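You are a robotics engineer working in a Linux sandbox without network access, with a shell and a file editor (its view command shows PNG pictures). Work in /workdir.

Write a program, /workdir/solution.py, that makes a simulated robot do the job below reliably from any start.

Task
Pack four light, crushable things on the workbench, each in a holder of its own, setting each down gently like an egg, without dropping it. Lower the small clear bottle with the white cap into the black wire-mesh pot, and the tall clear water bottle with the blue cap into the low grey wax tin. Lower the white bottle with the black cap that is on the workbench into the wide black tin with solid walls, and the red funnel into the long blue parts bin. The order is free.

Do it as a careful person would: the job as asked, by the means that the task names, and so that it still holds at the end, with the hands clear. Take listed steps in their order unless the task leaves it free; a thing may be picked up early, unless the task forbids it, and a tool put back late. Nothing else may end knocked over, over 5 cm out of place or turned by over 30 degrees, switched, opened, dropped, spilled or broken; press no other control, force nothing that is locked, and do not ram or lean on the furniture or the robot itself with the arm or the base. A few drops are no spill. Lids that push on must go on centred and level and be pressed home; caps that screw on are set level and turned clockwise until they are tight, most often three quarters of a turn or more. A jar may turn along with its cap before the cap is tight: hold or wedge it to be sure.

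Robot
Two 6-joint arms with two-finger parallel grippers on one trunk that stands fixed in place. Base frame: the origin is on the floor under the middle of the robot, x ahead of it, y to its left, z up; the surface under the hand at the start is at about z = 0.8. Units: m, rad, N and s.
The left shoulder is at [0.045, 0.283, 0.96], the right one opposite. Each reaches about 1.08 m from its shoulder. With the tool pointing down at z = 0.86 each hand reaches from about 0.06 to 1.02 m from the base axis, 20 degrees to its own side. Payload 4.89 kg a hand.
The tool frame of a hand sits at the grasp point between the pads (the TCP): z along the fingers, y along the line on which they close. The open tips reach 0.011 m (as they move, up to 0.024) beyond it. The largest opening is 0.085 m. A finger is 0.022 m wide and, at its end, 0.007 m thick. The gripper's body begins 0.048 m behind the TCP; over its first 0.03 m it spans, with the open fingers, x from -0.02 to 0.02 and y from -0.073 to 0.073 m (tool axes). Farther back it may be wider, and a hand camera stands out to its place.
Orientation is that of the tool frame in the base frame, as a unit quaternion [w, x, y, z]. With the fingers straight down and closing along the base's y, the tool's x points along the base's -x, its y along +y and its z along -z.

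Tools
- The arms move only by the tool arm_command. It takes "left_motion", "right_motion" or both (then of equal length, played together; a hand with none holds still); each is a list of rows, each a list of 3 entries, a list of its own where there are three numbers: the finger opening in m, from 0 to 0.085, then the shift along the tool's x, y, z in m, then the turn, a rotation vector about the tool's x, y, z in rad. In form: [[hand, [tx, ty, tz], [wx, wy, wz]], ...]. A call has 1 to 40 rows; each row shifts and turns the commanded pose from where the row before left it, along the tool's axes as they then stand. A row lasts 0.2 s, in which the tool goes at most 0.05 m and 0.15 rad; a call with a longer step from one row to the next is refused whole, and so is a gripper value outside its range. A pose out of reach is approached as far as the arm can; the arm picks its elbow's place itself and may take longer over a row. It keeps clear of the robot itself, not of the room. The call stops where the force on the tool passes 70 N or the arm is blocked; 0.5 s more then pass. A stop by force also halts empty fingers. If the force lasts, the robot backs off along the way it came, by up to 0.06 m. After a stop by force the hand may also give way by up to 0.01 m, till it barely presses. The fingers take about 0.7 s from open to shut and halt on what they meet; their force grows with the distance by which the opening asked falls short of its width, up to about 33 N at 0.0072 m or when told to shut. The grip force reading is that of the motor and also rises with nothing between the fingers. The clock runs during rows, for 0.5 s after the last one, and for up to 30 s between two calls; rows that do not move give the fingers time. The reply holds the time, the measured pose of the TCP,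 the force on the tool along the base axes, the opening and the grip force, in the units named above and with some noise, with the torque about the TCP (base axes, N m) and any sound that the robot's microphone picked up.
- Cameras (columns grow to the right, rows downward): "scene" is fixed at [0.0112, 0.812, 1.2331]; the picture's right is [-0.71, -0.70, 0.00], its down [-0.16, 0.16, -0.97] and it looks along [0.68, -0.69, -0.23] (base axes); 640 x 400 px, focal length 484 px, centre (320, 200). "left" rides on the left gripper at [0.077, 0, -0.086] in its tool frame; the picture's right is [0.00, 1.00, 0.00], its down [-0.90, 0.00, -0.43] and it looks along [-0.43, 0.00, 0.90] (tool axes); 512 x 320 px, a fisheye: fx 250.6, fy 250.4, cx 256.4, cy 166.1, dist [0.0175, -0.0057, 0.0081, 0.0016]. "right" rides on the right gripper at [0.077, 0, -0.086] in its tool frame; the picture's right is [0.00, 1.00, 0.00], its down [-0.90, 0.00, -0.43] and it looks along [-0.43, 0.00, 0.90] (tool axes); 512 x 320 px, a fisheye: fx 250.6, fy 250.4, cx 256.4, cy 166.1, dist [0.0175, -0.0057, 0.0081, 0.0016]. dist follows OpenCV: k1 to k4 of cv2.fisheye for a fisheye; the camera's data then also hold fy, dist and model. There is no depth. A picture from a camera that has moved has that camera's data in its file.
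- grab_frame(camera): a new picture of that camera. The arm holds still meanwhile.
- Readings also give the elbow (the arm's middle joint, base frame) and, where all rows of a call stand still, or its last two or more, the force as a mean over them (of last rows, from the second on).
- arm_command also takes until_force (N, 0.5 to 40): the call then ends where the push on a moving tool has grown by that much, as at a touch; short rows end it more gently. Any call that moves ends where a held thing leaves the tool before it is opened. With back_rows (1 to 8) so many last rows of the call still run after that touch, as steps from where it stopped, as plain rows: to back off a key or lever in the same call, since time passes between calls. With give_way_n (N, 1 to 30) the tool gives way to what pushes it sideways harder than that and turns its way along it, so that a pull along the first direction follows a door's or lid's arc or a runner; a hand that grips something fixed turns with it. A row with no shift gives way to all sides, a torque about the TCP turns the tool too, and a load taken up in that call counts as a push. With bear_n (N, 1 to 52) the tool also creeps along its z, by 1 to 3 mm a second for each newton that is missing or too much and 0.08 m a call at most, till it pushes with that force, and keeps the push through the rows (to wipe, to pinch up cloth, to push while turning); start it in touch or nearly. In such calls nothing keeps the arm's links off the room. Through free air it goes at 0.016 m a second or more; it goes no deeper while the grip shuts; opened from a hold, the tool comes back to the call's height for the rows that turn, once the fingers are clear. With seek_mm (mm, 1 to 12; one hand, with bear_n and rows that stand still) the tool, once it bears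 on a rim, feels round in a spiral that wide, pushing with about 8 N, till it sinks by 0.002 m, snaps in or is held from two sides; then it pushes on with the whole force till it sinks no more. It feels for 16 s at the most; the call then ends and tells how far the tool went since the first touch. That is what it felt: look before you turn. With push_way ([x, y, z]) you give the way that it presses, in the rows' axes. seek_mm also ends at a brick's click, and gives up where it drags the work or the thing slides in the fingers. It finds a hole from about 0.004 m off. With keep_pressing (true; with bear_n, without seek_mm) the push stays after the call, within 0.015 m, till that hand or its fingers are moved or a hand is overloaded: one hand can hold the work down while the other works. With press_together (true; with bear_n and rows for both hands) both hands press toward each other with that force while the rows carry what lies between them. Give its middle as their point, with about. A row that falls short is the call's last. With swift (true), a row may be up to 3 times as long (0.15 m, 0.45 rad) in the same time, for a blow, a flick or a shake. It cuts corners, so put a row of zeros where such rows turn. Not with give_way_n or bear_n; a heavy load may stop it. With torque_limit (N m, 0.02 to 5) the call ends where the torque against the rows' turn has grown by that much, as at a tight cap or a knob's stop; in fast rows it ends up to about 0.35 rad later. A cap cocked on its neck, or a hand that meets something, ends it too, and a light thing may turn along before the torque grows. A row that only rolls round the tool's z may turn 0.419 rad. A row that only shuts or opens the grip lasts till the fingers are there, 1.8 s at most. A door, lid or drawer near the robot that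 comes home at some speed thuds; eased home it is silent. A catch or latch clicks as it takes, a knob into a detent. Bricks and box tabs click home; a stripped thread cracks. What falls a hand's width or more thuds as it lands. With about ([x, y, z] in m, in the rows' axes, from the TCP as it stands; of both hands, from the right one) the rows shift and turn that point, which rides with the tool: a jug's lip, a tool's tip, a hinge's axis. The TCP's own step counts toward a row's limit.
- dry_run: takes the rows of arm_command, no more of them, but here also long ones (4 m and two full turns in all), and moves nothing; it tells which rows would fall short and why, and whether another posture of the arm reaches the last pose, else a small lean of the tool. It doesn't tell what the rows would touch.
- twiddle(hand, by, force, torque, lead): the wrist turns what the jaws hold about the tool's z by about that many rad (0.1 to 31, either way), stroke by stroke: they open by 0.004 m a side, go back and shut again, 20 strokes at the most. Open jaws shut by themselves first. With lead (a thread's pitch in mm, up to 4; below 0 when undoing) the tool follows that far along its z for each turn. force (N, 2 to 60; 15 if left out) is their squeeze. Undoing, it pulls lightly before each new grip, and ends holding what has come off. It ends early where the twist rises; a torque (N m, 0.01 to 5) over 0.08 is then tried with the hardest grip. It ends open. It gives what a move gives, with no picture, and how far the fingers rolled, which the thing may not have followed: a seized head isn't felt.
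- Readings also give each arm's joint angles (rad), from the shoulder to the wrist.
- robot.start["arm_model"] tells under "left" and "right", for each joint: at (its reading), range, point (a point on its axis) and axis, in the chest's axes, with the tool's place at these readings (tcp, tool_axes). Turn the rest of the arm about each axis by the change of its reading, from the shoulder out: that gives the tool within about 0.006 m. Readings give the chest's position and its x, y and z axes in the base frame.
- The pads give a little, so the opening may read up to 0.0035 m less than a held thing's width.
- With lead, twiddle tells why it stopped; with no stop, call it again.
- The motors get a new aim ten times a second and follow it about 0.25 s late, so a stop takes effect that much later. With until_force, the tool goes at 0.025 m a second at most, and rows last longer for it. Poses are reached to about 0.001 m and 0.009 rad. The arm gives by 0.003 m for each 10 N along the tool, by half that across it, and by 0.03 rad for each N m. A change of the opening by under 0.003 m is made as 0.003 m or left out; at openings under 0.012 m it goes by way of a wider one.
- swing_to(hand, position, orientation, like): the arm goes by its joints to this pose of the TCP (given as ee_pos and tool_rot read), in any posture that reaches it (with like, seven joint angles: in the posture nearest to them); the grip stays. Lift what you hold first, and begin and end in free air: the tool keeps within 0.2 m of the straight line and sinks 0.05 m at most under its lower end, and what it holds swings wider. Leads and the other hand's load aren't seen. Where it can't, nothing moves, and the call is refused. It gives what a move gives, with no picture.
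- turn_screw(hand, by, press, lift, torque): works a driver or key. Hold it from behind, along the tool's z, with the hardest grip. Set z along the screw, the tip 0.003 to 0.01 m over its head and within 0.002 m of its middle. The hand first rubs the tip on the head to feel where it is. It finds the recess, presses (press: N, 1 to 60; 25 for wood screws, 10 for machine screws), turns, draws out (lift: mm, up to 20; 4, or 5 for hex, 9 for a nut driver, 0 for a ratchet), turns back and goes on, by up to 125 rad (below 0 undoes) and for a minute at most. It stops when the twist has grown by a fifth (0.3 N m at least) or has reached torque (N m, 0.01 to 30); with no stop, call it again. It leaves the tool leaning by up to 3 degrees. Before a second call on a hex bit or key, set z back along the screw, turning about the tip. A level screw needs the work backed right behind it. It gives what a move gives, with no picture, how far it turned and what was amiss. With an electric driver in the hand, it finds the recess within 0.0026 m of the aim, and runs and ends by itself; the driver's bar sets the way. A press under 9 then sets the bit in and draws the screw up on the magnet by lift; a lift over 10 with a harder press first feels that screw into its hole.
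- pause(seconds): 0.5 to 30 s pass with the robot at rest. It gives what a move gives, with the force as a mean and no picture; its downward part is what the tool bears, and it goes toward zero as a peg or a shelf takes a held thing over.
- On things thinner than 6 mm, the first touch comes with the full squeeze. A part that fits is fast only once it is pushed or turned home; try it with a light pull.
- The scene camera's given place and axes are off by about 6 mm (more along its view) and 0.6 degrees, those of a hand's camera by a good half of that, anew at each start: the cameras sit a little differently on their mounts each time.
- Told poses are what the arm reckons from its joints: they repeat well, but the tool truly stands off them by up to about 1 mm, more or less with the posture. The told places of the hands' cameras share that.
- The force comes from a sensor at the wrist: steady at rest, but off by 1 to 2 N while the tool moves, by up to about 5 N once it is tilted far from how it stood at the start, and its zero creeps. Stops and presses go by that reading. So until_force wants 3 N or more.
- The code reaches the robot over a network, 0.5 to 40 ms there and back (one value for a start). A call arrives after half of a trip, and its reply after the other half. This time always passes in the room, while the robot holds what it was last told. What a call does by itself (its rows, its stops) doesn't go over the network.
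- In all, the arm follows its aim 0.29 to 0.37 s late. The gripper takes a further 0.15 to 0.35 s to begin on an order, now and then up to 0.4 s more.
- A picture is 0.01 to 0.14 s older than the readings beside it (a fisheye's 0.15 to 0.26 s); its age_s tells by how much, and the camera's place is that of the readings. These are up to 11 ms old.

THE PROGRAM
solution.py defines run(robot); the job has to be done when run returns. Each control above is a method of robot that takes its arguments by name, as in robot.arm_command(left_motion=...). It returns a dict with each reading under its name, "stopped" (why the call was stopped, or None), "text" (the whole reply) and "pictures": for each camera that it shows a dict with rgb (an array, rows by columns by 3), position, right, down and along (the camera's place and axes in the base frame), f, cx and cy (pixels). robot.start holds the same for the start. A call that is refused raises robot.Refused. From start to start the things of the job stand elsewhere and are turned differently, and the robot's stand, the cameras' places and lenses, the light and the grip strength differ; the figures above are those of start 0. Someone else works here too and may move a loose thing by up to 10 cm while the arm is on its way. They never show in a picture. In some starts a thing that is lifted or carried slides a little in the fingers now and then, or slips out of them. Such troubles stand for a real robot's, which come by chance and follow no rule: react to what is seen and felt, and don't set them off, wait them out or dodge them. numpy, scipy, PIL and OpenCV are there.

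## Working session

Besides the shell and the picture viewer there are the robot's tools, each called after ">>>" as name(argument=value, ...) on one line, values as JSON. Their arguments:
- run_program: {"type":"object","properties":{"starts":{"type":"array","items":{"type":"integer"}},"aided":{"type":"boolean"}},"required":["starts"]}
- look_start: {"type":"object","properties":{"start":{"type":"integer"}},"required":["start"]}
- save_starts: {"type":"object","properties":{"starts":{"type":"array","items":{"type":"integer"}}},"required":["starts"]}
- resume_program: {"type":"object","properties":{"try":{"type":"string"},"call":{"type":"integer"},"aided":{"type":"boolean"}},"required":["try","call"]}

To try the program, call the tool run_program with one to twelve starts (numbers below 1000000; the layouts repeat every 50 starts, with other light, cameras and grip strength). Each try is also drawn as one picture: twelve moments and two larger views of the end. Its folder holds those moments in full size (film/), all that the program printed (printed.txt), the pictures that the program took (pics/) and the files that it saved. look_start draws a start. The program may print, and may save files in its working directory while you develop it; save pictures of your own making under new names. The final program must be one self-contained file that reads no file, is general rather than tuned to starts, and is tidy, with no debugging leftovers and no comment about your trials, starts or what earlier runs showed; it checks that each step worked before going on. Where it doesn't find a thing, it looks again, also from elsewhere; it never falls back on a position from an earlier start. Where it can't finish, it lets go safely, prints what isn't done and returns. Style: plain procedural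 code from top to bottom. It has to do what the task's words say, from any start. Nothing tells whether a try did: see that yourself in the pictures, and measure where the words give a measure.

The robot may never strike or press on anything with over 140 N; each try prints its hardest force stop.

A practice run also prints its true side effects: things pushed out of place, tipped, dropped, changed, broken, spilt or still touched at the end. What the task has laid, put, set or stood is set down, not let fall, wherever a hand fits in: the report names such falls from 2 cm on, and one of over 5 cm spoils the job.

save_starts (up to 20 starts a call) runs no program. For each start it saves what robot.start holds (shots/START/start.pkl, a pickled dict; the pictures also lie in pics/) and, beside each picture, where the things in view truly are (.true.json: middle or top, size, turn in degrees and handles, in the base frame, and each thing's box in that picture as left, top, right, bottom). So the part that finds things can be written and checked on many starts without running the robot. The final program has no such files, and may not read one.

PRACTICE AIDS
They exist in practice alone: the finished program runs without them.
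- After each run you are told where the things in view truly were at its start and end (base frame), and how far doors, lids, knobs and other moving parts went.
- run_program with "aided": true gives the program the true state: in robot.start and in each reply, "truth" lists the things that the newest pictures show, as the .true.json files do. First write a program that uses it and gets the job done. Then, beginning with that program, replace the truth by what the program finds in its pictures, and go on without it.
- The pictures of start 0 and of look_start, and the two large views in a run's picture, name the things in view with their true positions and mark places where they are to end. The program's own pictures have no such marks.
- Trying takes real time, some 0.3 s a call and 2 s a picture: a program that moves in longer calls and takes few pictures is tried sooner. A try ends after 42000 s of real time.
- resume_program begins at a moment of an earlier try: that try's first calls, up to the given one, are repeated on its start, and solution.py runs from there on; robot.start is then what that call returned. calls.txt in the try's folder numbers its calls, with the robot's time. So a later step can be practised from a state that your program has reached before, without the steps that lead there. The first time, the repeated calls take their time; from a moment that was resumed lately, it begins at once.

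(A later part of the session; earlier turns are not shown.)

>>> run_program(starts=[32,33,34,35,36,37,38,39,40,41,42,43])

```text
start 32: the program ran to its end; ended at 281 s after 115 calls; force stops 0; side effects: none; picture: runs/018_start32/film.png
truly, at the start (base frame, m): empty dye bottle middle [0.833, 0.481, 0.871], turned 60.0 degrees; old dye tin middle [0.893, 0.191, 0.856], turned 162.0 degrees; small bottle middle [0.77, 0.168, 0.874], turned 111.0 degrees; pen pot middle [0.891, 0.054, 0.849], turned -167.0 degrees; water bottle middle [0.691, 0.061, 0.905], turned 176.0 degrees; wax tin middle [0.93, -0.07, 0.825], turned 0.0 degrees; funnel middle [0.72, -0.297, 0.847], turned -63.0 degrees; buckle bin middle [0.91, -0.3, 0.862], turned 0.0 degrees; bottle cap middle [0.691, 0.061, 1.006], turned 176.0 degrees; bottle cap middle [0.77, 0.168, 0.945], turned 111.0 degrees
truly, at the end (base frame, m): empty dye bottle middle [0.894, 0.191, 0.875], turned 40.0 degrees; old dye tin middle [0.893, 0.191, 0.856], turned 162.0 degrees; small bottle middle [0.893, 0.055, 0.878], turned 108.0 degrees; pen pot middle [0.891, 0.054, 0.849], turned -166.0 degrees; water bottle middle [0.931, -0.068, 0.909], turned 161.0 degrees; wax tin middle [0.93, -0.07, 0.825], turned 0.0 degrees; funnel middle [0.914, -0.307, 0.851], turned -67.0 degrees; buckle bin middle [0.91, -0.3, 0.863], turned 0.0 degrees
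truly, parts that move: roller box flap turns from 0 (shut) to 115 (open) degrees: -0 at the start, -0 to -0 on the way, -0 at the end; desk fan vanes turns from 0 (shut) to 180 (open) degrees: 0 at the start, 0 to 0 on the way, 0 at the end; desk fan speed dial turns from 0 (shut) to 120 (open) degrees: 0 at the start, 0 to 0 on the way, 0 at the end; peg jaw turns from 0 (shut) to 27 (open) degrees: -0 at the start, -0 to -0 on the way, -0 at the end; peg jaw turns from 0 (shut) to 27 (open) degrees: -0 at the start, -0 to -0 on the way, -0 at the end; peg jaw turns from 0 (shut) to 27 (open) degrees: -0 at the start, -0 to -0 on the way, -0 at the end; dye roller turns from 0 (shut) to 360 (open) degrees: -0 at the start, -0 to -0 on the way, -0 at the end; spray bottle trigger turns from 0 (shut) to 20 (open) degrees: -0 at the start, -0 to -0 on the way, -0 at the end
Done: the funnel stands in the blue bin.
Done: the white bottle stands in the black tin.
Done: the small bottle stands in the mesh pot.
Done: the water bottle stands in the wax tin.

start 33: the program ran to its end; ended at 278 s after 115 calls; force stops 0; side effects: none; picture: runs/018_start33/film.png
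truly, at the start (base frame, m): empty dye bottle middle [0.618, 0.082, 0.871], turned 176.0 degrees; old dye tin middle [0.863, 0.282, 0.856], turned -12.0 degrees; small bottle middle [0.795, 0.019, 0.874], turned 99.0 degrees; pen pot middle [0.877, 0.133, 0.849], turned 28.0 degrees; water bottle middle [0.656, -0.19, 0.905], turned 168.0 degrees; wax tin middle [0.85, -0.115, 0.825], turned 105.0 degrees; funnel middle [0.7, -0.487, 0.847], turned -150.0 degrees; buckle bin middle [0.86, -0.35, 0.862], turned 0.0 degrees; dye bottle cap middle [0.618, 0.082, 0.938], turned 176.0 degrees; bottle cap middle [0.656, -0.19, 1.006], turned 168.0 degrees; bottle cap middle [0.795, 0.019, 0.945], turned 99.0 degrees
truly, at the end (base frame, m): empty dye bottle middle [0.863, 0.283, 0.875], turned -162.0 degrees; old dye tin middle [0.863, 0.282, 0.856], turned -12.0 degrees; small bottle middle [0.877, 0.132, 0.878], turned 108.0 degrees; pen pot middle [0.877, 0.133, 0.849], turned 28.0 degrees; water bottle middle [0.853, -0.115, 0.909], turned 168.0 degrees; wax tin middle [0.85, -0.115, 0.825], turned 105.0 degrees; funnel middle [0.856, -0.355, 0.851], turned -139.0 degrees; buckle bin middle [0.86, -0.35, 0.863], turned 0.0 degrees
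truly, parts that move: peg jaw turns from 0 (shut) to 27 (open) degrees: -0 at the start, -0 to -0 on the way, -0 at the end; roller box flap turns from 0 (shut) to 115 (open) degrees: -0 at the start, -0 to -0 on the way, -0 at the end; dye roller turns from 0 (shut) to 360 (open) degrees: -0 at the start, -0 to -0 on the way, -0 at the end; desk fan vanes turns from 0 (shut) to 180 (open) degrees: 0 at the start, 0 to 0 on the way, 0 at the end; desk fan speed dial turns from 0 (shut) to 120 (open) degrees: 0 at the start, 0 to 0 on the way, 0 at the end; buckle prong turns from 0 (shut) to 170 (open) degrees: -0 at the start, -0 to -0 on the way, -0 at the end; peg jaw turns from 0 (shut) to 27 (open) degrees: -0 at the start, -0 to -0 on the way, -0 at the end; peg jaw turns from 0 (shut) to 27 (open) degrees: -0 at the start, -0 to -0 on the way, -0 at the end
Done: the funnel stands in the blue bin.
Done: the white bottle stands in the black tin.
Done: the small bottle stands in the mesh pot.
Done: the water bottle stands in the wax tin.

start 34: the program ran to its end; ended at 293 s after 120 calls; force stops 0; side effects: none; picture: runs/018_start34/film.png
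truly, at the start (base frame, m): empty dye bottle middle [0.726, 0.338, 0.871], turned -32.0 degrees; old dye tin middle [0.861, 0.318, 0.856], turned 73.0 degrees; small bottle middle [0.749, -0.073, 0.874], turned -124.0 degrees; pen pot middle [0.858, 0.095, 0.849], turned 48.0 degrees; water bottle middle [0.599, -0.116, 0.905], turned -25.0 degrees; wax tin middle [0.871, -0.048, 0.825], turned -142.0 degrees; funnel middle [0.659, -0.486, 0.847], turned 27.0 degrees; buckle bin middle [0.86, -0.3, 0.862], turned 0.0 degrees; bottle cap middle [0.599, -0.116, 1.006], turned -25.0 degrees; dye bottle cap middle [0.726, 0.338, 0.938], turned -32.0 degrees; bottle cap middle [0.749, -0.073, 0.945], turned -124.0 degrees
truly, at the end (base frame, m): empty dye bottle middle [0.86, 0.318, 0.875], turned -32.0 degrees; old dye tin middle [0.861, 0.318, 0.856], turned 73.0 degrees; small bottle middle [0.859, 0.095, 0.878], turned -110.0 degrees; pen pot middle [0.858, 0.095, 0.849], turned 48.0 degrees; water bottle middle [0.874, -0.048, 0.909], turned -31.0 degrees; wax tin middle [0.871, -0.048, 0.825], turned -142.0 degrees; funnel middle [0.866, -0.295, 0.851], turned 53.0 degrees; buckle bin middle [0.86, -0.3, 0.863], turned 0.0 degrees; dye bottle cap middle [0.86, 0.318, 0.942], turned -32.0 degrees
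truly, parts that move: roller box flap turns from 0 (shut) to 115 (open) degrees: -0 at the start, -0 to -0 on the way, -0 at the end; desk fan vanes turns from 0 (shut) to 180 (open) degrees: 0 at the start, 0 to 0 on the way, 0 at the end; desk fan speed dial turns from 0 (shut) to 120 (open) degrees: 0 at the start, 0 to 0 on the way, 0 at the end; peg jaw turns from 0 (shut) to 27 (open) degrees: -0 at the start, -0 to -0 on the way, -0 at the end; peg jaw turns from 0 (shut) to 27 (open) degrees: -0 at the start, -0 to -0 on the way, -0 at the end; peg jaw turns from 0 (shut) to 27 (open) degrees: -0 at the start, -0 to -0 on the way, -0 at the end; buckle prong turns from 0 (shut) to 170 (open) degrees: -0 at the start, -0 to -0 on the way, -0 at the end; dye roller turns from 0 (shut) to 360 (open) degrees: -0 at the start, -0 to -0 on the way, -0 at the end
Done: the funnel stands in the blue bin.
Done: the white bottle stands in the black tin.
Done: the small bottle stands in the mesh pot.
Done: the water bottle stands in the wax tin.

start 35: the program ran to its end; ended at 286 s after 115 calls; force stops 0; side effects: none; picture: runs/018_start35/film.png
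truly, at the start (base frame, m): empty dye bottle middle [0.702, 0.217, 0.871], turned 145.0 degrees; old dye tin middle [0.862, 0.391, 0.856], turned 64.0 degrees; small bottle middle [0.651, 0.121, 0.874], turned 30.0 degrees; pen pot middle [0.884, 0.075, 0.849], turned -9.0 degrees; water bottle middle [0.73, 0.02, 0.905], turned -97.0 degrees; wax tin middle [0.844, -0.039, 0.825], turned 170.0 degrees; funnel middle [0.641, -0.186, 0.847], turned 153.0 degrees; buckle bin middle [0.86, -0.3, 0.862], turned 0.0 degrees; bottle cap middle [0.651, 0.121, 0.945], turned 30.0 degrees; dye bottle cap middle [0.702, 0.217, 0.938], turned 145.0 degrees; bottle cap middle [0.73, 0.02, 1.006], turned -97.0 degrees
truly, at the end (base frame, m): empty dye bottle middle [0.863, 0.391, 0.875], turned 161.0 degrees; old dye tin middle [0.862, 0.391, 0.856], turned 64.0 degrees; small bottle middle [0.885, 0.074, 0.878], turned 34.0 degrees; pen pot middle [0.884, 0.075, 0.849], turned -9.0 degrees; water bottle middle [0.848, -0.042, 0.909], turned -105.0 degrees; wax tin middle [0.844, -0.039, 0.825], turned 170.0 degrees; funnel middle [0.856, -0.296, 0.851], turned 141.0 degrees; buckle bin middle [0.86, -0.3, 0.863], turned 0.0 degrees; dye bottle cap middle [0.863, 0.391, 0.942], turned 161.0 degrees
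truly, parts that move: roller box flap turns from 0 (shut) to 115 (open) degrees: -0 at the start, -0 to -0 on the way, -0 at the end; desk fan vanes turns from 0 (shut) to 180 (open) degrees: 0 at the start, 0 to 0 on the way, 0 at the end; dye roller turns from 0 (shut) to 360 (open) degrees: -0 at the start, -0 to -0 on the way, -0 at the end; desk fan speed dial turns from 0 (shut) to 120 (open) degrees: 0 at the start, 0 to 0 on the way, 0 at the end; peg jaw turns from 0 (shut) to 27 (open) degrees: -0 at the start, -0 to -0 on the way, -0 at the end; peg jaw turns from 0 (shut) to 27 (open) degrees: -0 at the start, -0 to -0 on the way, -0 at the end; peg jaw turns from 0 (shut) to 27 (open) degrees: -0 at the start, -0 to -0 on the way, -0 at the end
Done: the funnel stands in the blue bin.
Done: the white bottle stands in the black tin.
Done: the small bottle stands in the mesh pot.
Done: the water bottle stands in the wax tin.

start 36: the program ran to its end; ended at 284 s after 115 calls; force stops 0; side effects: none; picture: runs/018_start36/film.png
truly, at the start (base frame, m): empty dye bottle middle [0.816, 0.452, 0.871], turned -156.0 degrees; old dye tin middle [0.904, 0.246, 0.856], turned -95.0 degrees; small bottle middle [0.797, -0.018, 0.874], turned 113.0 degrees; pen pot middle [0.926, 0.009, 0.849], turned 146.0 degrees; water bottle middle [0.736, -0.156, 0.905], turned 179.0 degrees; wax tin middle [0.926, -0.163, 0.825], turned 16.0 degrees; funnel middle [0.679, -0.34, 0.847], turned -114.0 degrees; buckle bin middle [0.91, -0.35, 0.862], turned 0.0 degrees; bottle cap middle [0.736, -0.156, 1.006], turned 179.0 degrees; bottle cap middle [0.797, -0.018, 0.945], turned 113.0 degrees
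truly, at the end (base frame, m): empty dye bottle middle [0.904, 0.247, 0.875], turned -170.0 degrees; old dye tin middle [0.904, 0.246, 0.856], turned -95.0 degrees; small bottle middle [0.926, 0.009, 0.878], turned 110.0 degrees; pen pot middle [0.926, 0.009, 0.849], turned 146.0 degrees; water bottle middle [0.928, -0.164, 0.909], turned 175.0 degrees; wax tin middle [0.926, -0.163, 0.825], turned 16.0 degrees; funnel middle [0.906, -0.358, 0.851], turned -118.0 degrees; buckle bin middle [0.91, -0.35, 0.863], turned 0.0 degrees
truly, parts that move: dye roller turns from 0 (shut) to 360 (open) degrees: -0 at the start, -0 to -0 on the way, -0 at the end; desk fan vanes turns from 0 (shut) to 180 (open) degrees: 0 at the start, 0 to 0 on the way, 0 at the end; peg jaw turns from 0 (shut) to 27 (open) degrees: -0 at the start, -0 to -0 on the way, -0 at the end; peg jaw turns from 0 (shut) to 27 (open) degrees: -0 at the start, -0 to -0 on the way, -0 at the end; peg jaw turns from 0 (shut) to 27 (open) degrees: -0 at the start, -0 to -0 on the way, -0 at the end; peg jaw turns from 0 (shut) to 27 (open) degrees: -0 at the start, -0 to -0 on the way, -0 at the end; roller box flap turns from 0 (shut) to 115 (open) degrees: -0 at the start, -0 to -0 on the way, -0 at the end
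Done: the funnel stands in the blue bin.
Done: the white bottle stands in the black tin.
Done: the small bottle stands in the mesh pot.
Done: the water bottle stands in the wax tin.

start 37: the program ran to its end; ended at 277 s after 115 calls; force stops 0; side effects: none; picture: runs/018_start37/film.png
truly, at the start (base frame, m): empty dye bottle middle [0.659, 0.23, 0.871], turned -95.0 degrees; old dye tin middle [0.897, 0.405, 0.856], turned 69.0 degrees; small bottle middle [0.807, 0.143, 0.874], turned 144.0 degrees; pen pot middle [0.909, 0.087, 0.849], turned -49.0 degrees; water bottle middle [0.746, -0.152, 0.905], turned -144.0 degrees; wax tin middle [0.913, -0.115, 0.825], turned 165.0 degrees; funnel middle [0.687, -0.336, 0.847], turned -55.0 degrees; buckle bin middle [0.91, -0.3, 0.862], turned 0.0 degrees; bottle cap middle [0.746, -0.152, 1.006], turned -144.0 degrees; dye bottle cap middle [0.659, 0.23, 0.938], turned -95.0 degrees; bottle cap middle [0.807, 0.143, 0.945], turned 144.0 degrees
truly, at the end (base frame, m): empty dye bottle middle [0.898, 0.406, 0.875], turned -78.0 degrees; old dye tin middle [0.897, 0.405, 0.856], turned 69.0 degrees; small bottle middle [0.913, 0.086, 0.878], turned 143.0 degrees; pen pot middle [0.909, 0.087, 0.849], turned -48.0 degrees; water bottle middle [0.915, -0.114, 0.909], turned -146.0 degrees; wax tin middle [0.913, -0.115, 0.825], turned 165.0 degrees; funnel middle [0.915, -0.307, 0.851], turned -56.0 degrees; buckle bin middle [0.91, -0.3, 0.863], turned 0.0 degrees
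truly, parts that move: roller box flap turns from 0 (shut) to 115 (open) degrees: -0 at the start, -0 to -0 on the way, -0 at the end; desk fan vanes turns from 0 (shut) to 180 (open) degrees: 0 at the start, 0 to 0 on the way, 0 at the end; peg jaw turns from 0 (shut) to 27 (open) degrees: -0 at the start, -0 to -0 on the way, -0 at the end; peg jaw turns from 0 (shut) to 27 (open) degrees: -0 at the start, -0 to -0 on the way, -0 at the end; dye roller turns from 0 (shut) to 360 (open) degrees: -0 at the start, -0 to -0 on the way, -0 at the end; peg jaw turns from 0 (shut) to 27 (open) degrees: -0 at the start, -0 to -0 on the way, -0 at the end
Done: the funnel stands in the blue bin.
Done: the white bottle stands in the black tin.
Done: the small bottle stands in the mesh pot.
Done: the water bottle stands in the wax tin.

start 38: the program ran to its end; ended at 272 s after 115 calls; force stops 0; side effects: none; picture: runs/018_start38/film.png
truly, at the start (base frame, m): empty dye bottle middle [0.697, 0.378, 0.871], turned -65.0 degrees; old dye tin middle [0.85, 0.405, 0.856], turned -157.0 degrees; small bottle middle [0.634, 0.268, 0.874], turned 158.0 degrees; pen pot middle [0.875, 0.14, 0.849], turned 6.0 degrees; water bottle middle [0.743, -0.11, 0.905], turned 103.0 degrees; wax tin middle [0.85, -0.01, 0.825], turned 115.0 degrees; funnel middle [0.687, -0.385, 0.847], turned -107.0 degrees; buckle bin middle [0.86, -0.3, 0.862], turned 0.0 degrees; bottle cap middle [0.634, 0.268, 0.945], turned 158.0 degrees; bottle cap middle [0.743, -0.11, 1.006], turned 103.0 degrees; dye bottle cap middle [0.697, 0.378, 0.938], turned -65.0 degrees
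truly, at the end (base frame, m): empty dye bottle middle [0.851, 0.405, 0.875], turned -62.0 degrees; old dye tin middle [0.85, 0.405, 0.856], turned -157.0 degrees; small bottle middle [0.875, 0.139, 0.878], turned 153.0 degrees; pen pot middle [0.875, 0.14, 0.849], turned 6.0 degrees; water bottle middle [0.851, -0.01, 0.909], turned 105.0 degrees; wax tin middle [0.85, -0.01, 0.825], turned 116.0 degrees; funnel middle [0.86, -0.308, 0.851], turned -102.0 degrees; buckle bin middle [0.86, -0.3, 0.863], turned 0.0 degrees; dye bottle cap middle [0.851, 0.405, 0.942], turned -62.0 degrees
truly, parts that move: roller box flap turns from 0 (shut) to 115 (open) degrees: -0 at the start, -0 to -0 on the way, -0 at the end; desk fan vanes turns from 0 (shut) to 180 (open) degrees: 0 at the start, 0 to 0 on the way, 0 at the end; peg jaw turns from 0 (shut) to 27 (open) degrees: -0 at the start, -0 to -0 on the way, -0 at the end; peg jaw turns from 0 (shut) to 27 (open) degrees: -0 at the start, -0 to -0 on the way, -0 at the end; peg jaw turns from 0 (shut) to 27 (open) degrees: -0 at the start, -0 to -0 on the way, -0 at the end; dye roller turns from 0 (shut) to 360 (open) degrees: -0 at the start, -0 to -0 on the way, -0 at the end
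Done: the funnel stands in the blue bin.
Done: the white bottle stands in the black tin.
Done: the small bottle stands in the mesh pot.
Done: the water bottle stands in the wax tin.

start 39: the program ran to its end; ended at 275 s after 114 calls; force stops 0; side effects: none; picture: runs/018_start39/film.png
truly, at the start (base frame, m): empty dye bottle middle [0.677, 0.286, 0.871], turned -21.0 degrees; old dye tin middle [0.872, 0.305, 0.856], turned 88.0 degrees; small bottle middle [0.761, 0.247, 0.874], turned -119.0 degrees; pen pot middle [0.863, 0.13, 0.849], turned -83.0 degrees; water bottle middle [0.761, 0.043, 0.905], turned -68.0 degrees; wax tin middle [0.869, 0.012, 0.825], turned 115.0 degrees; funnel middle [0.625, -0.201, 0.847], turned -112.0 degrees; buckle bin middle [0.846, -0.254, 0.862], turned -3.0 degrees; dye bottle cap middle [0.677, 0.286, 0.938], turned -21.0 degrees; bottle cap middle [0.761, 0.247, 0.945], turned -119.0 degrees; bottle cap middle [0.761, 0.043, 1.006], turned -68.0 degrees
truly, at the end (base frame, m): empty dye bottle middle [0.873, 0.305, 0.875], turned -17.0 degrees; old dye tin middle [0.872, 0.305, 0.856], turned 88.0 degrees; small bottle middle [0.863, 0.132, 0.878], turned -125.0 degrees; pen pot middle [0.863, 0.13, 0.849], turned -83.0 degrees; water bottle middle [0.871, 0.013, 0.909], turned -66.0 degrees; wax tin middle [0.869, 0.012, 0.825], turned 115.0 degrees; funnel middle [0.842, -0.26, 0.851], turned -122.0 degrees; buckle bin middle [0.846, -0.254, 0.863], turned -3.0 degrees
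truly, parts that move: roller box flap turns from 0 (shut) to 115 (open) degrees: -0 at the start, -0 to -0 on the way, -0 at the end; dye roller turns from 0 (shut) to 360 (open) degrees: -0 at the start, -0 to -0 on the way, -0 at the end; desk fan vanes turns from 0 (shut) to 180 (open) degrees: 0 at the start, 0 to 0 on the way, 0 at the end; spray bottle trigger turns from 0 (shut) to 20 (open) degrees: -0 at the start, -0 to -0 on the way, -0 at the end; peg jaw turns from 0 (shut) to 27 (open) degrees: -0 at the start, -0 to -0 on the way, -0 at the end
Done: the funnel stands in the blue bin.
Done: the white bottle stands in the black tin.
Done: the small bottle stands in the mesh pot.
Done: the water bottle stands in the wax tin.

start 40: the program ran to its end; ended at 280 s after 115 calls; force stops 0; side effects: none; picture: runs/018_start40/film.png
truly, at the start (base frame, m): empty dye bottle middle [0.76, -0.005, 0.871], turned 109.0 degrees; old dye tin middle [0.855, 0.219, 0.856], turned -170.0 degrees; small bottle middle [0.713, 0.112, 0.874], turned -81.0 degrees; pen pot middle [0.872, 0.076, 0.849], turned -146.0 degrees; water bottle middle [0.638, -0.127, 0.905], turned -1.0 degrees; wax tin middle [0.869, -0.114, 0.825], turned -66.0 degrees; funnel middle [0.635, -0.374, 0.847], turned -45.0 degrees; buckle bin middle [0.86, -0.35, 0.862], turned 0.0 degrees; bottle cap middle [0.638, -0.127, 1.006], turned -1.0 degrees; bottle cap middle [0.713, 0.112, 0.945], turned -81.0 degrees; dye bottle cap middle [0.76, -0.005, 0.938], turned 109.0 degrees
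truly, at the end (base frame, m): empty dye bottle middle [0.856, 0.219, 0.875], turned 126.0 degrees; old dye tin middle [0.855, 0.219, 0.856], turned -170.0 degrees; small bottle middle [0.872, 0.078, 0.878], turned -79.0 degrees; pen pot middle [0.872, 0.076, 0.849], turned -146.0 degrees; water bottle middle [0.87, -0.114, 0.909], turned -8.0 degrees; wax tin middle [0.869, -0.114, 0.825], turned -66.0 degrees; funnel middle [0.865, -0.356, 0.851], turned -45.0 degrees; buckle bin middle [0.86, -0.35, 0.863], turned 0.0 degrees
truly, parts that move: peg jaw turns from 0 (shut) to 27 (open) degrees: -0 at the start, -0 to -0 on the way, -0 at the end; roller box flap turns from 0 (shut) to 115 (open) degrees: -0 at the start, -0 to -0 on the way, -0 at the end; dye roller turns from 0 (shut) to 360 (open) degrees: -0 at the start, -0 to -0 on the way, -0 at the end; desk fan vanes turns from 0 (shut) to 180 (open) degrees: 0 at the start, 0 to 0 on the way, 0 at the end; peg jaw turns from 0 (shut) to 27 (open) degrees: -0 at the start, -0 to -0 on the way, -0 at the end; peg jaw turns from 0 (shut) to 27 (open) degrees: -0 at the start, -0 to -0 on the way, -0 at the end
Done: the funnel stands in the blue bin.
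Done: the white bottle stands in the black tin.
Done: the small bottle stands in the mesh pot.
Done: the water bottle stands in the wax tin.

start 41: the program ran to its end; ended at 290 s after 119 calls; force stops 0; side effects: none; picture: runs/018_start41/film.png
truly, at the start (base frame, m): empty dye bottle middle [0.601, 0.251, 0.871], turned -112.0 degrees; old dye tin middle [0.871, 0.368, 0.856], turned -94.0 degrees; small bottle middle [0.667, 0.103, 0.874], turned -7.0 degrees; pen pot middle [0.879, 0.17, 0.849], turned 159.0 degrees; water bottle middle [0.782, -0.057, 0.905], turned -95.0 degrees; wax tin middle [0.884, 0.049, 0.825], turned 175.0 degrees; funnel middle [0.673, -0.279, 0.847], turned 137.0 degrees; buckle bin middle [0.86, -0.25, 0.862], turned 0.0 degrees; dye bottle cap middle [0.601, 0.251, 0.938], turned -112.0 degrees; bottle cap middle [0.667, 0.103, 0.945], turned -7.0 degrees; bottle cap middle [0.782, -0.057, 1.006], turned -95.0 degrees
truly, at the end (base frame, m): empty dye bottle middle [0.872, 0.367, 0.875], turned -98.0 degrees; old dye tin middle [0.871, 0.368, 0.856], turned -93.0 degrees; small bottle middle [0.879, 0.17, 0.878], turned 3.0 degrees; pen pot middle [0.879, 0.17, 0.849], turned 159.0 degrees; water bottle middle [0.886, 0.049, 0.909], turned -85.0 degrees; wax tin middle [0.884, 0.049, 0.825], turned 175.0 degrees; funnel middle [0.856, -0.245, 0.851], turned 132.0 degrees; buckle bin middle [0.86, -0.25, 0.863], turned 0.0 degrees
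truly, parts that move: roller box flap turns from 0 (shut) to 115 (open) degrees: -0 at the start, -0 to -0 on the way, -0 at the end; dye roller turns from 0 (shut) to 360 (open) degrees: -0 at the start, -0 to -0 on the way, -0 at the end; desk fan vanes turns from 0 (shut) to 180 (open) degrees: 0 at the start, 0 to 0 on the way, 0 at the end; peg jaw turns from 0 (shut) to 27 (open) degrees: -0 at the start, -0 to -0 on the way, -0 at the end; peg jaw turns from 0 (shut) to 27 (open) degrees: -0 at the start, -0 to -0 on the way, -0 at the end; peg jaw turns from 0 (shut) to 27 (open) degrees: -0 at the start, -0 to -0 on the way, -0 at the end; buckle prong turns from 0 (shut) to 170 (open) degrees: -0 at the start, -0 to -0 on the way, -0 at the end; spray bottle trigger turns from 0 (shut) to 20 (open) degrees: -0 at the start, -0 to -0 on the way, -0 at the end
Done: the funnel stands in the blue bin.
Done: the white bottle stands in the black tin.
Done: the small bottle stands in the mesh pot.
Done: the water bottle stands in the wax tin.

start 42: the program ran to its end; ended at 289 s after 116 calls; force stops 0; side effects: none; picture: runs/018_start42/film.png
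truly, at the start (base frame, m): empty dye bottle middle [0.698, 0.217, 0.871], turned -43.0 degrees; old dye tin middle [0.877, 0.331, 0.856], turned 11.0 degrees; small bottle middle [0.646, -0.095, 0.874], turned -63.0 degrees; pen pot middle [0.859, 0.158, 0.849], turned 120.0 degrees; water bottle middle [0.737, -0.055, 0.905], turned -56.0 degrees; wax tin middle [0.878, -0.078, 0.825], turned 80.0 degrees; funnel middle [0.612, -0.384, 0.847], turned 84.0 degrees; buckle bin middle [0.86, -0.35, 0.862], turned 0.0 degrees; dye bottle cap middle [0.698, 0.217, 0.938], turned -43.0 degrees; bottle cap middle [0.646, -0.095, 0.945], turned -63.0 degrees; bottle cap middle [0.737, -0.055, 1.006], turned -56.0 degrees
truly, at the end (base frame, m): empty dye bottle middle [0.877, 0.33, 0.875], turned -32.0 degrees; old dye tin middle [0.877, 0.331, 0.856], turned 11.0 degrees; small bottle middle [0.861, 0.158, 0.878], turned -40.0 degrees; pen pot middle [0.859, 0.158, 0.849], turned 120.0 degrees; water bottle middle [0.879, -0.078, 0.909], turned -62.0 degrees; wax tin middle [0.878, -0.078, 0.825], turned 80.0 degrees; funnel middle [0.861, -0.343, 0.851], turned 86.0 degrees; buckle bin middle [0.86, -0.35, 0.863], turned 0.0 degrees
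truly, parts that move: peg jaw turns from 0 (shut) to 27 (open) degrees: -0 at the start, -0 to -0 on the way, -0 at the end; roller box flap turns from 0 (shut) to 115 (open) degrees: -0 at the start, -0 to -0 on the way, -0 at the end; dye roller turns from 0 (shut) to 360 (open) degrees: -0 at the start, -0 to -0 on the way, -0 at the end; desk fan vanes turns from 0 (shut) to 180 (open) degrees: 0 at the start, 0 to 0 on the way, 0 at the end; peg jaw turns from 0 (shut) to 27 (open) degrees: -0 at the start, -0 to -0 on the way, -0 at the end; peg jaw turns from 0 (shut) to 27 (open) degrees: -0 at the start, -0 to -0 on the way, -0 at the end; peg jaw turns from 0 (shut) to 27 (open) degrees: -0 at the start, -0 to -0 on the way, -0 at the end
Done: the funnel stands in the blue bin.
Done: the white bottle stands in the black tin.
Done: the small bottle stands in the mesh pot.
Done: the water bottle stands in the wax tin.

start 43: the program ran to its end; ended at 274 s after 115 calls; force stops 0; side effects: none; picture: runs/018_start43/film.png
truly, at the start (base frame, m): empty dye bottle middle [0.723, 0.507, 0.871], turned 9.0 degrees; old dye tin middle [0.878, 0.348, 0.856], turned 92.0 degrees; small bottle middle [0.646, 0.22, 0.874], turned -106.0 degrees; pen pot middle [0.861, 0.185, 0.849], turned -169.0 degrees; water bottle middle [0.639, -0.09, 0.905], turned -132.0 degrees; wax tin middle [0.841, -0.024, 0.825], turned -98.0 degrees; funnel middle [0.701, -0.467, 0.847], turned -62.0 degrees; buckle bin middle [0.86, -0.3, 0.862], turned 0.0 degrees; bottle cap middle [0.639, -0.09, 1.006], turned -132.0 degrees; bottle cap middle [0.646, 0.22, 0.945], turned -106.0 degrees; dye bottle cap middle [0.723, 0.507, 0.938], turned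 9.0 degrees
truly, at the end (base frame, m): empty dye bottle middle [0.879, 0.348, 0.875], turned -3.0 degrees; old dye tin middle [0.878, 0.348, 0.856], turned 93.0 degrees; small bottle middle [0.864, 0.185, 0.878], turned -104.0 degrees; pen pot middle [0.861, 0.185, 0.849], turned -169.0 degrees; water bottle middle [0.841, -0.026, 0.909], turned -135.0 degrees; wax tin middle [0.841, -0.024, 0.825], turned -98.0 degrees; funnel middle [0.865, -0.306, 0.851], turned -51.0 degrees; buckle bin middle [0.86, -0.3, 0.863], turned 0.0 degrees
truly, parts that move: roller box flap turns from 0 (shut) to 115 (open) degrees: -0 at the start, -0 to -0 on the way, -0 at the end; desk fan vanes turns from 0 (shut) to 180 (open) degrees: 0 at the start, 0 to 0 on the way, 0 at the end; peg jaw turns from 0 (shut) to 27 (open) degrees: -0 at the start, -0 to -0 on the way, -0 at the end; peg jaw turns from 0 (shut) to 27 (open) degrees: -0 at the start, -0 to -0 on the way, -0 at the end; peg jaw turns from 0 (shut) to 27 (open) degrees: -0 at the start, -0 to -0 on the way, -0 at the end; peg jaw turns from 0 (shut) to 27 (open) degrees: -0 at the start, -0 to -0 on the way, -0 at the end; buckle prong turns from 0 (shut) to 170 (open) degrees: -0 at the start, -0 to -0 on the way, -0 at the end; dye roller turns from 0 (shut) to 360 (open) degrees: -0 at the start, -0 to -0 on the way, -0 at the end
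Done: the funnel stands in the blue bin.
Done: the white bottle stands in the black tin.
Done: the small bottle stands in the mesh pot.
Done: the water bottle stands in the wax tin.
```

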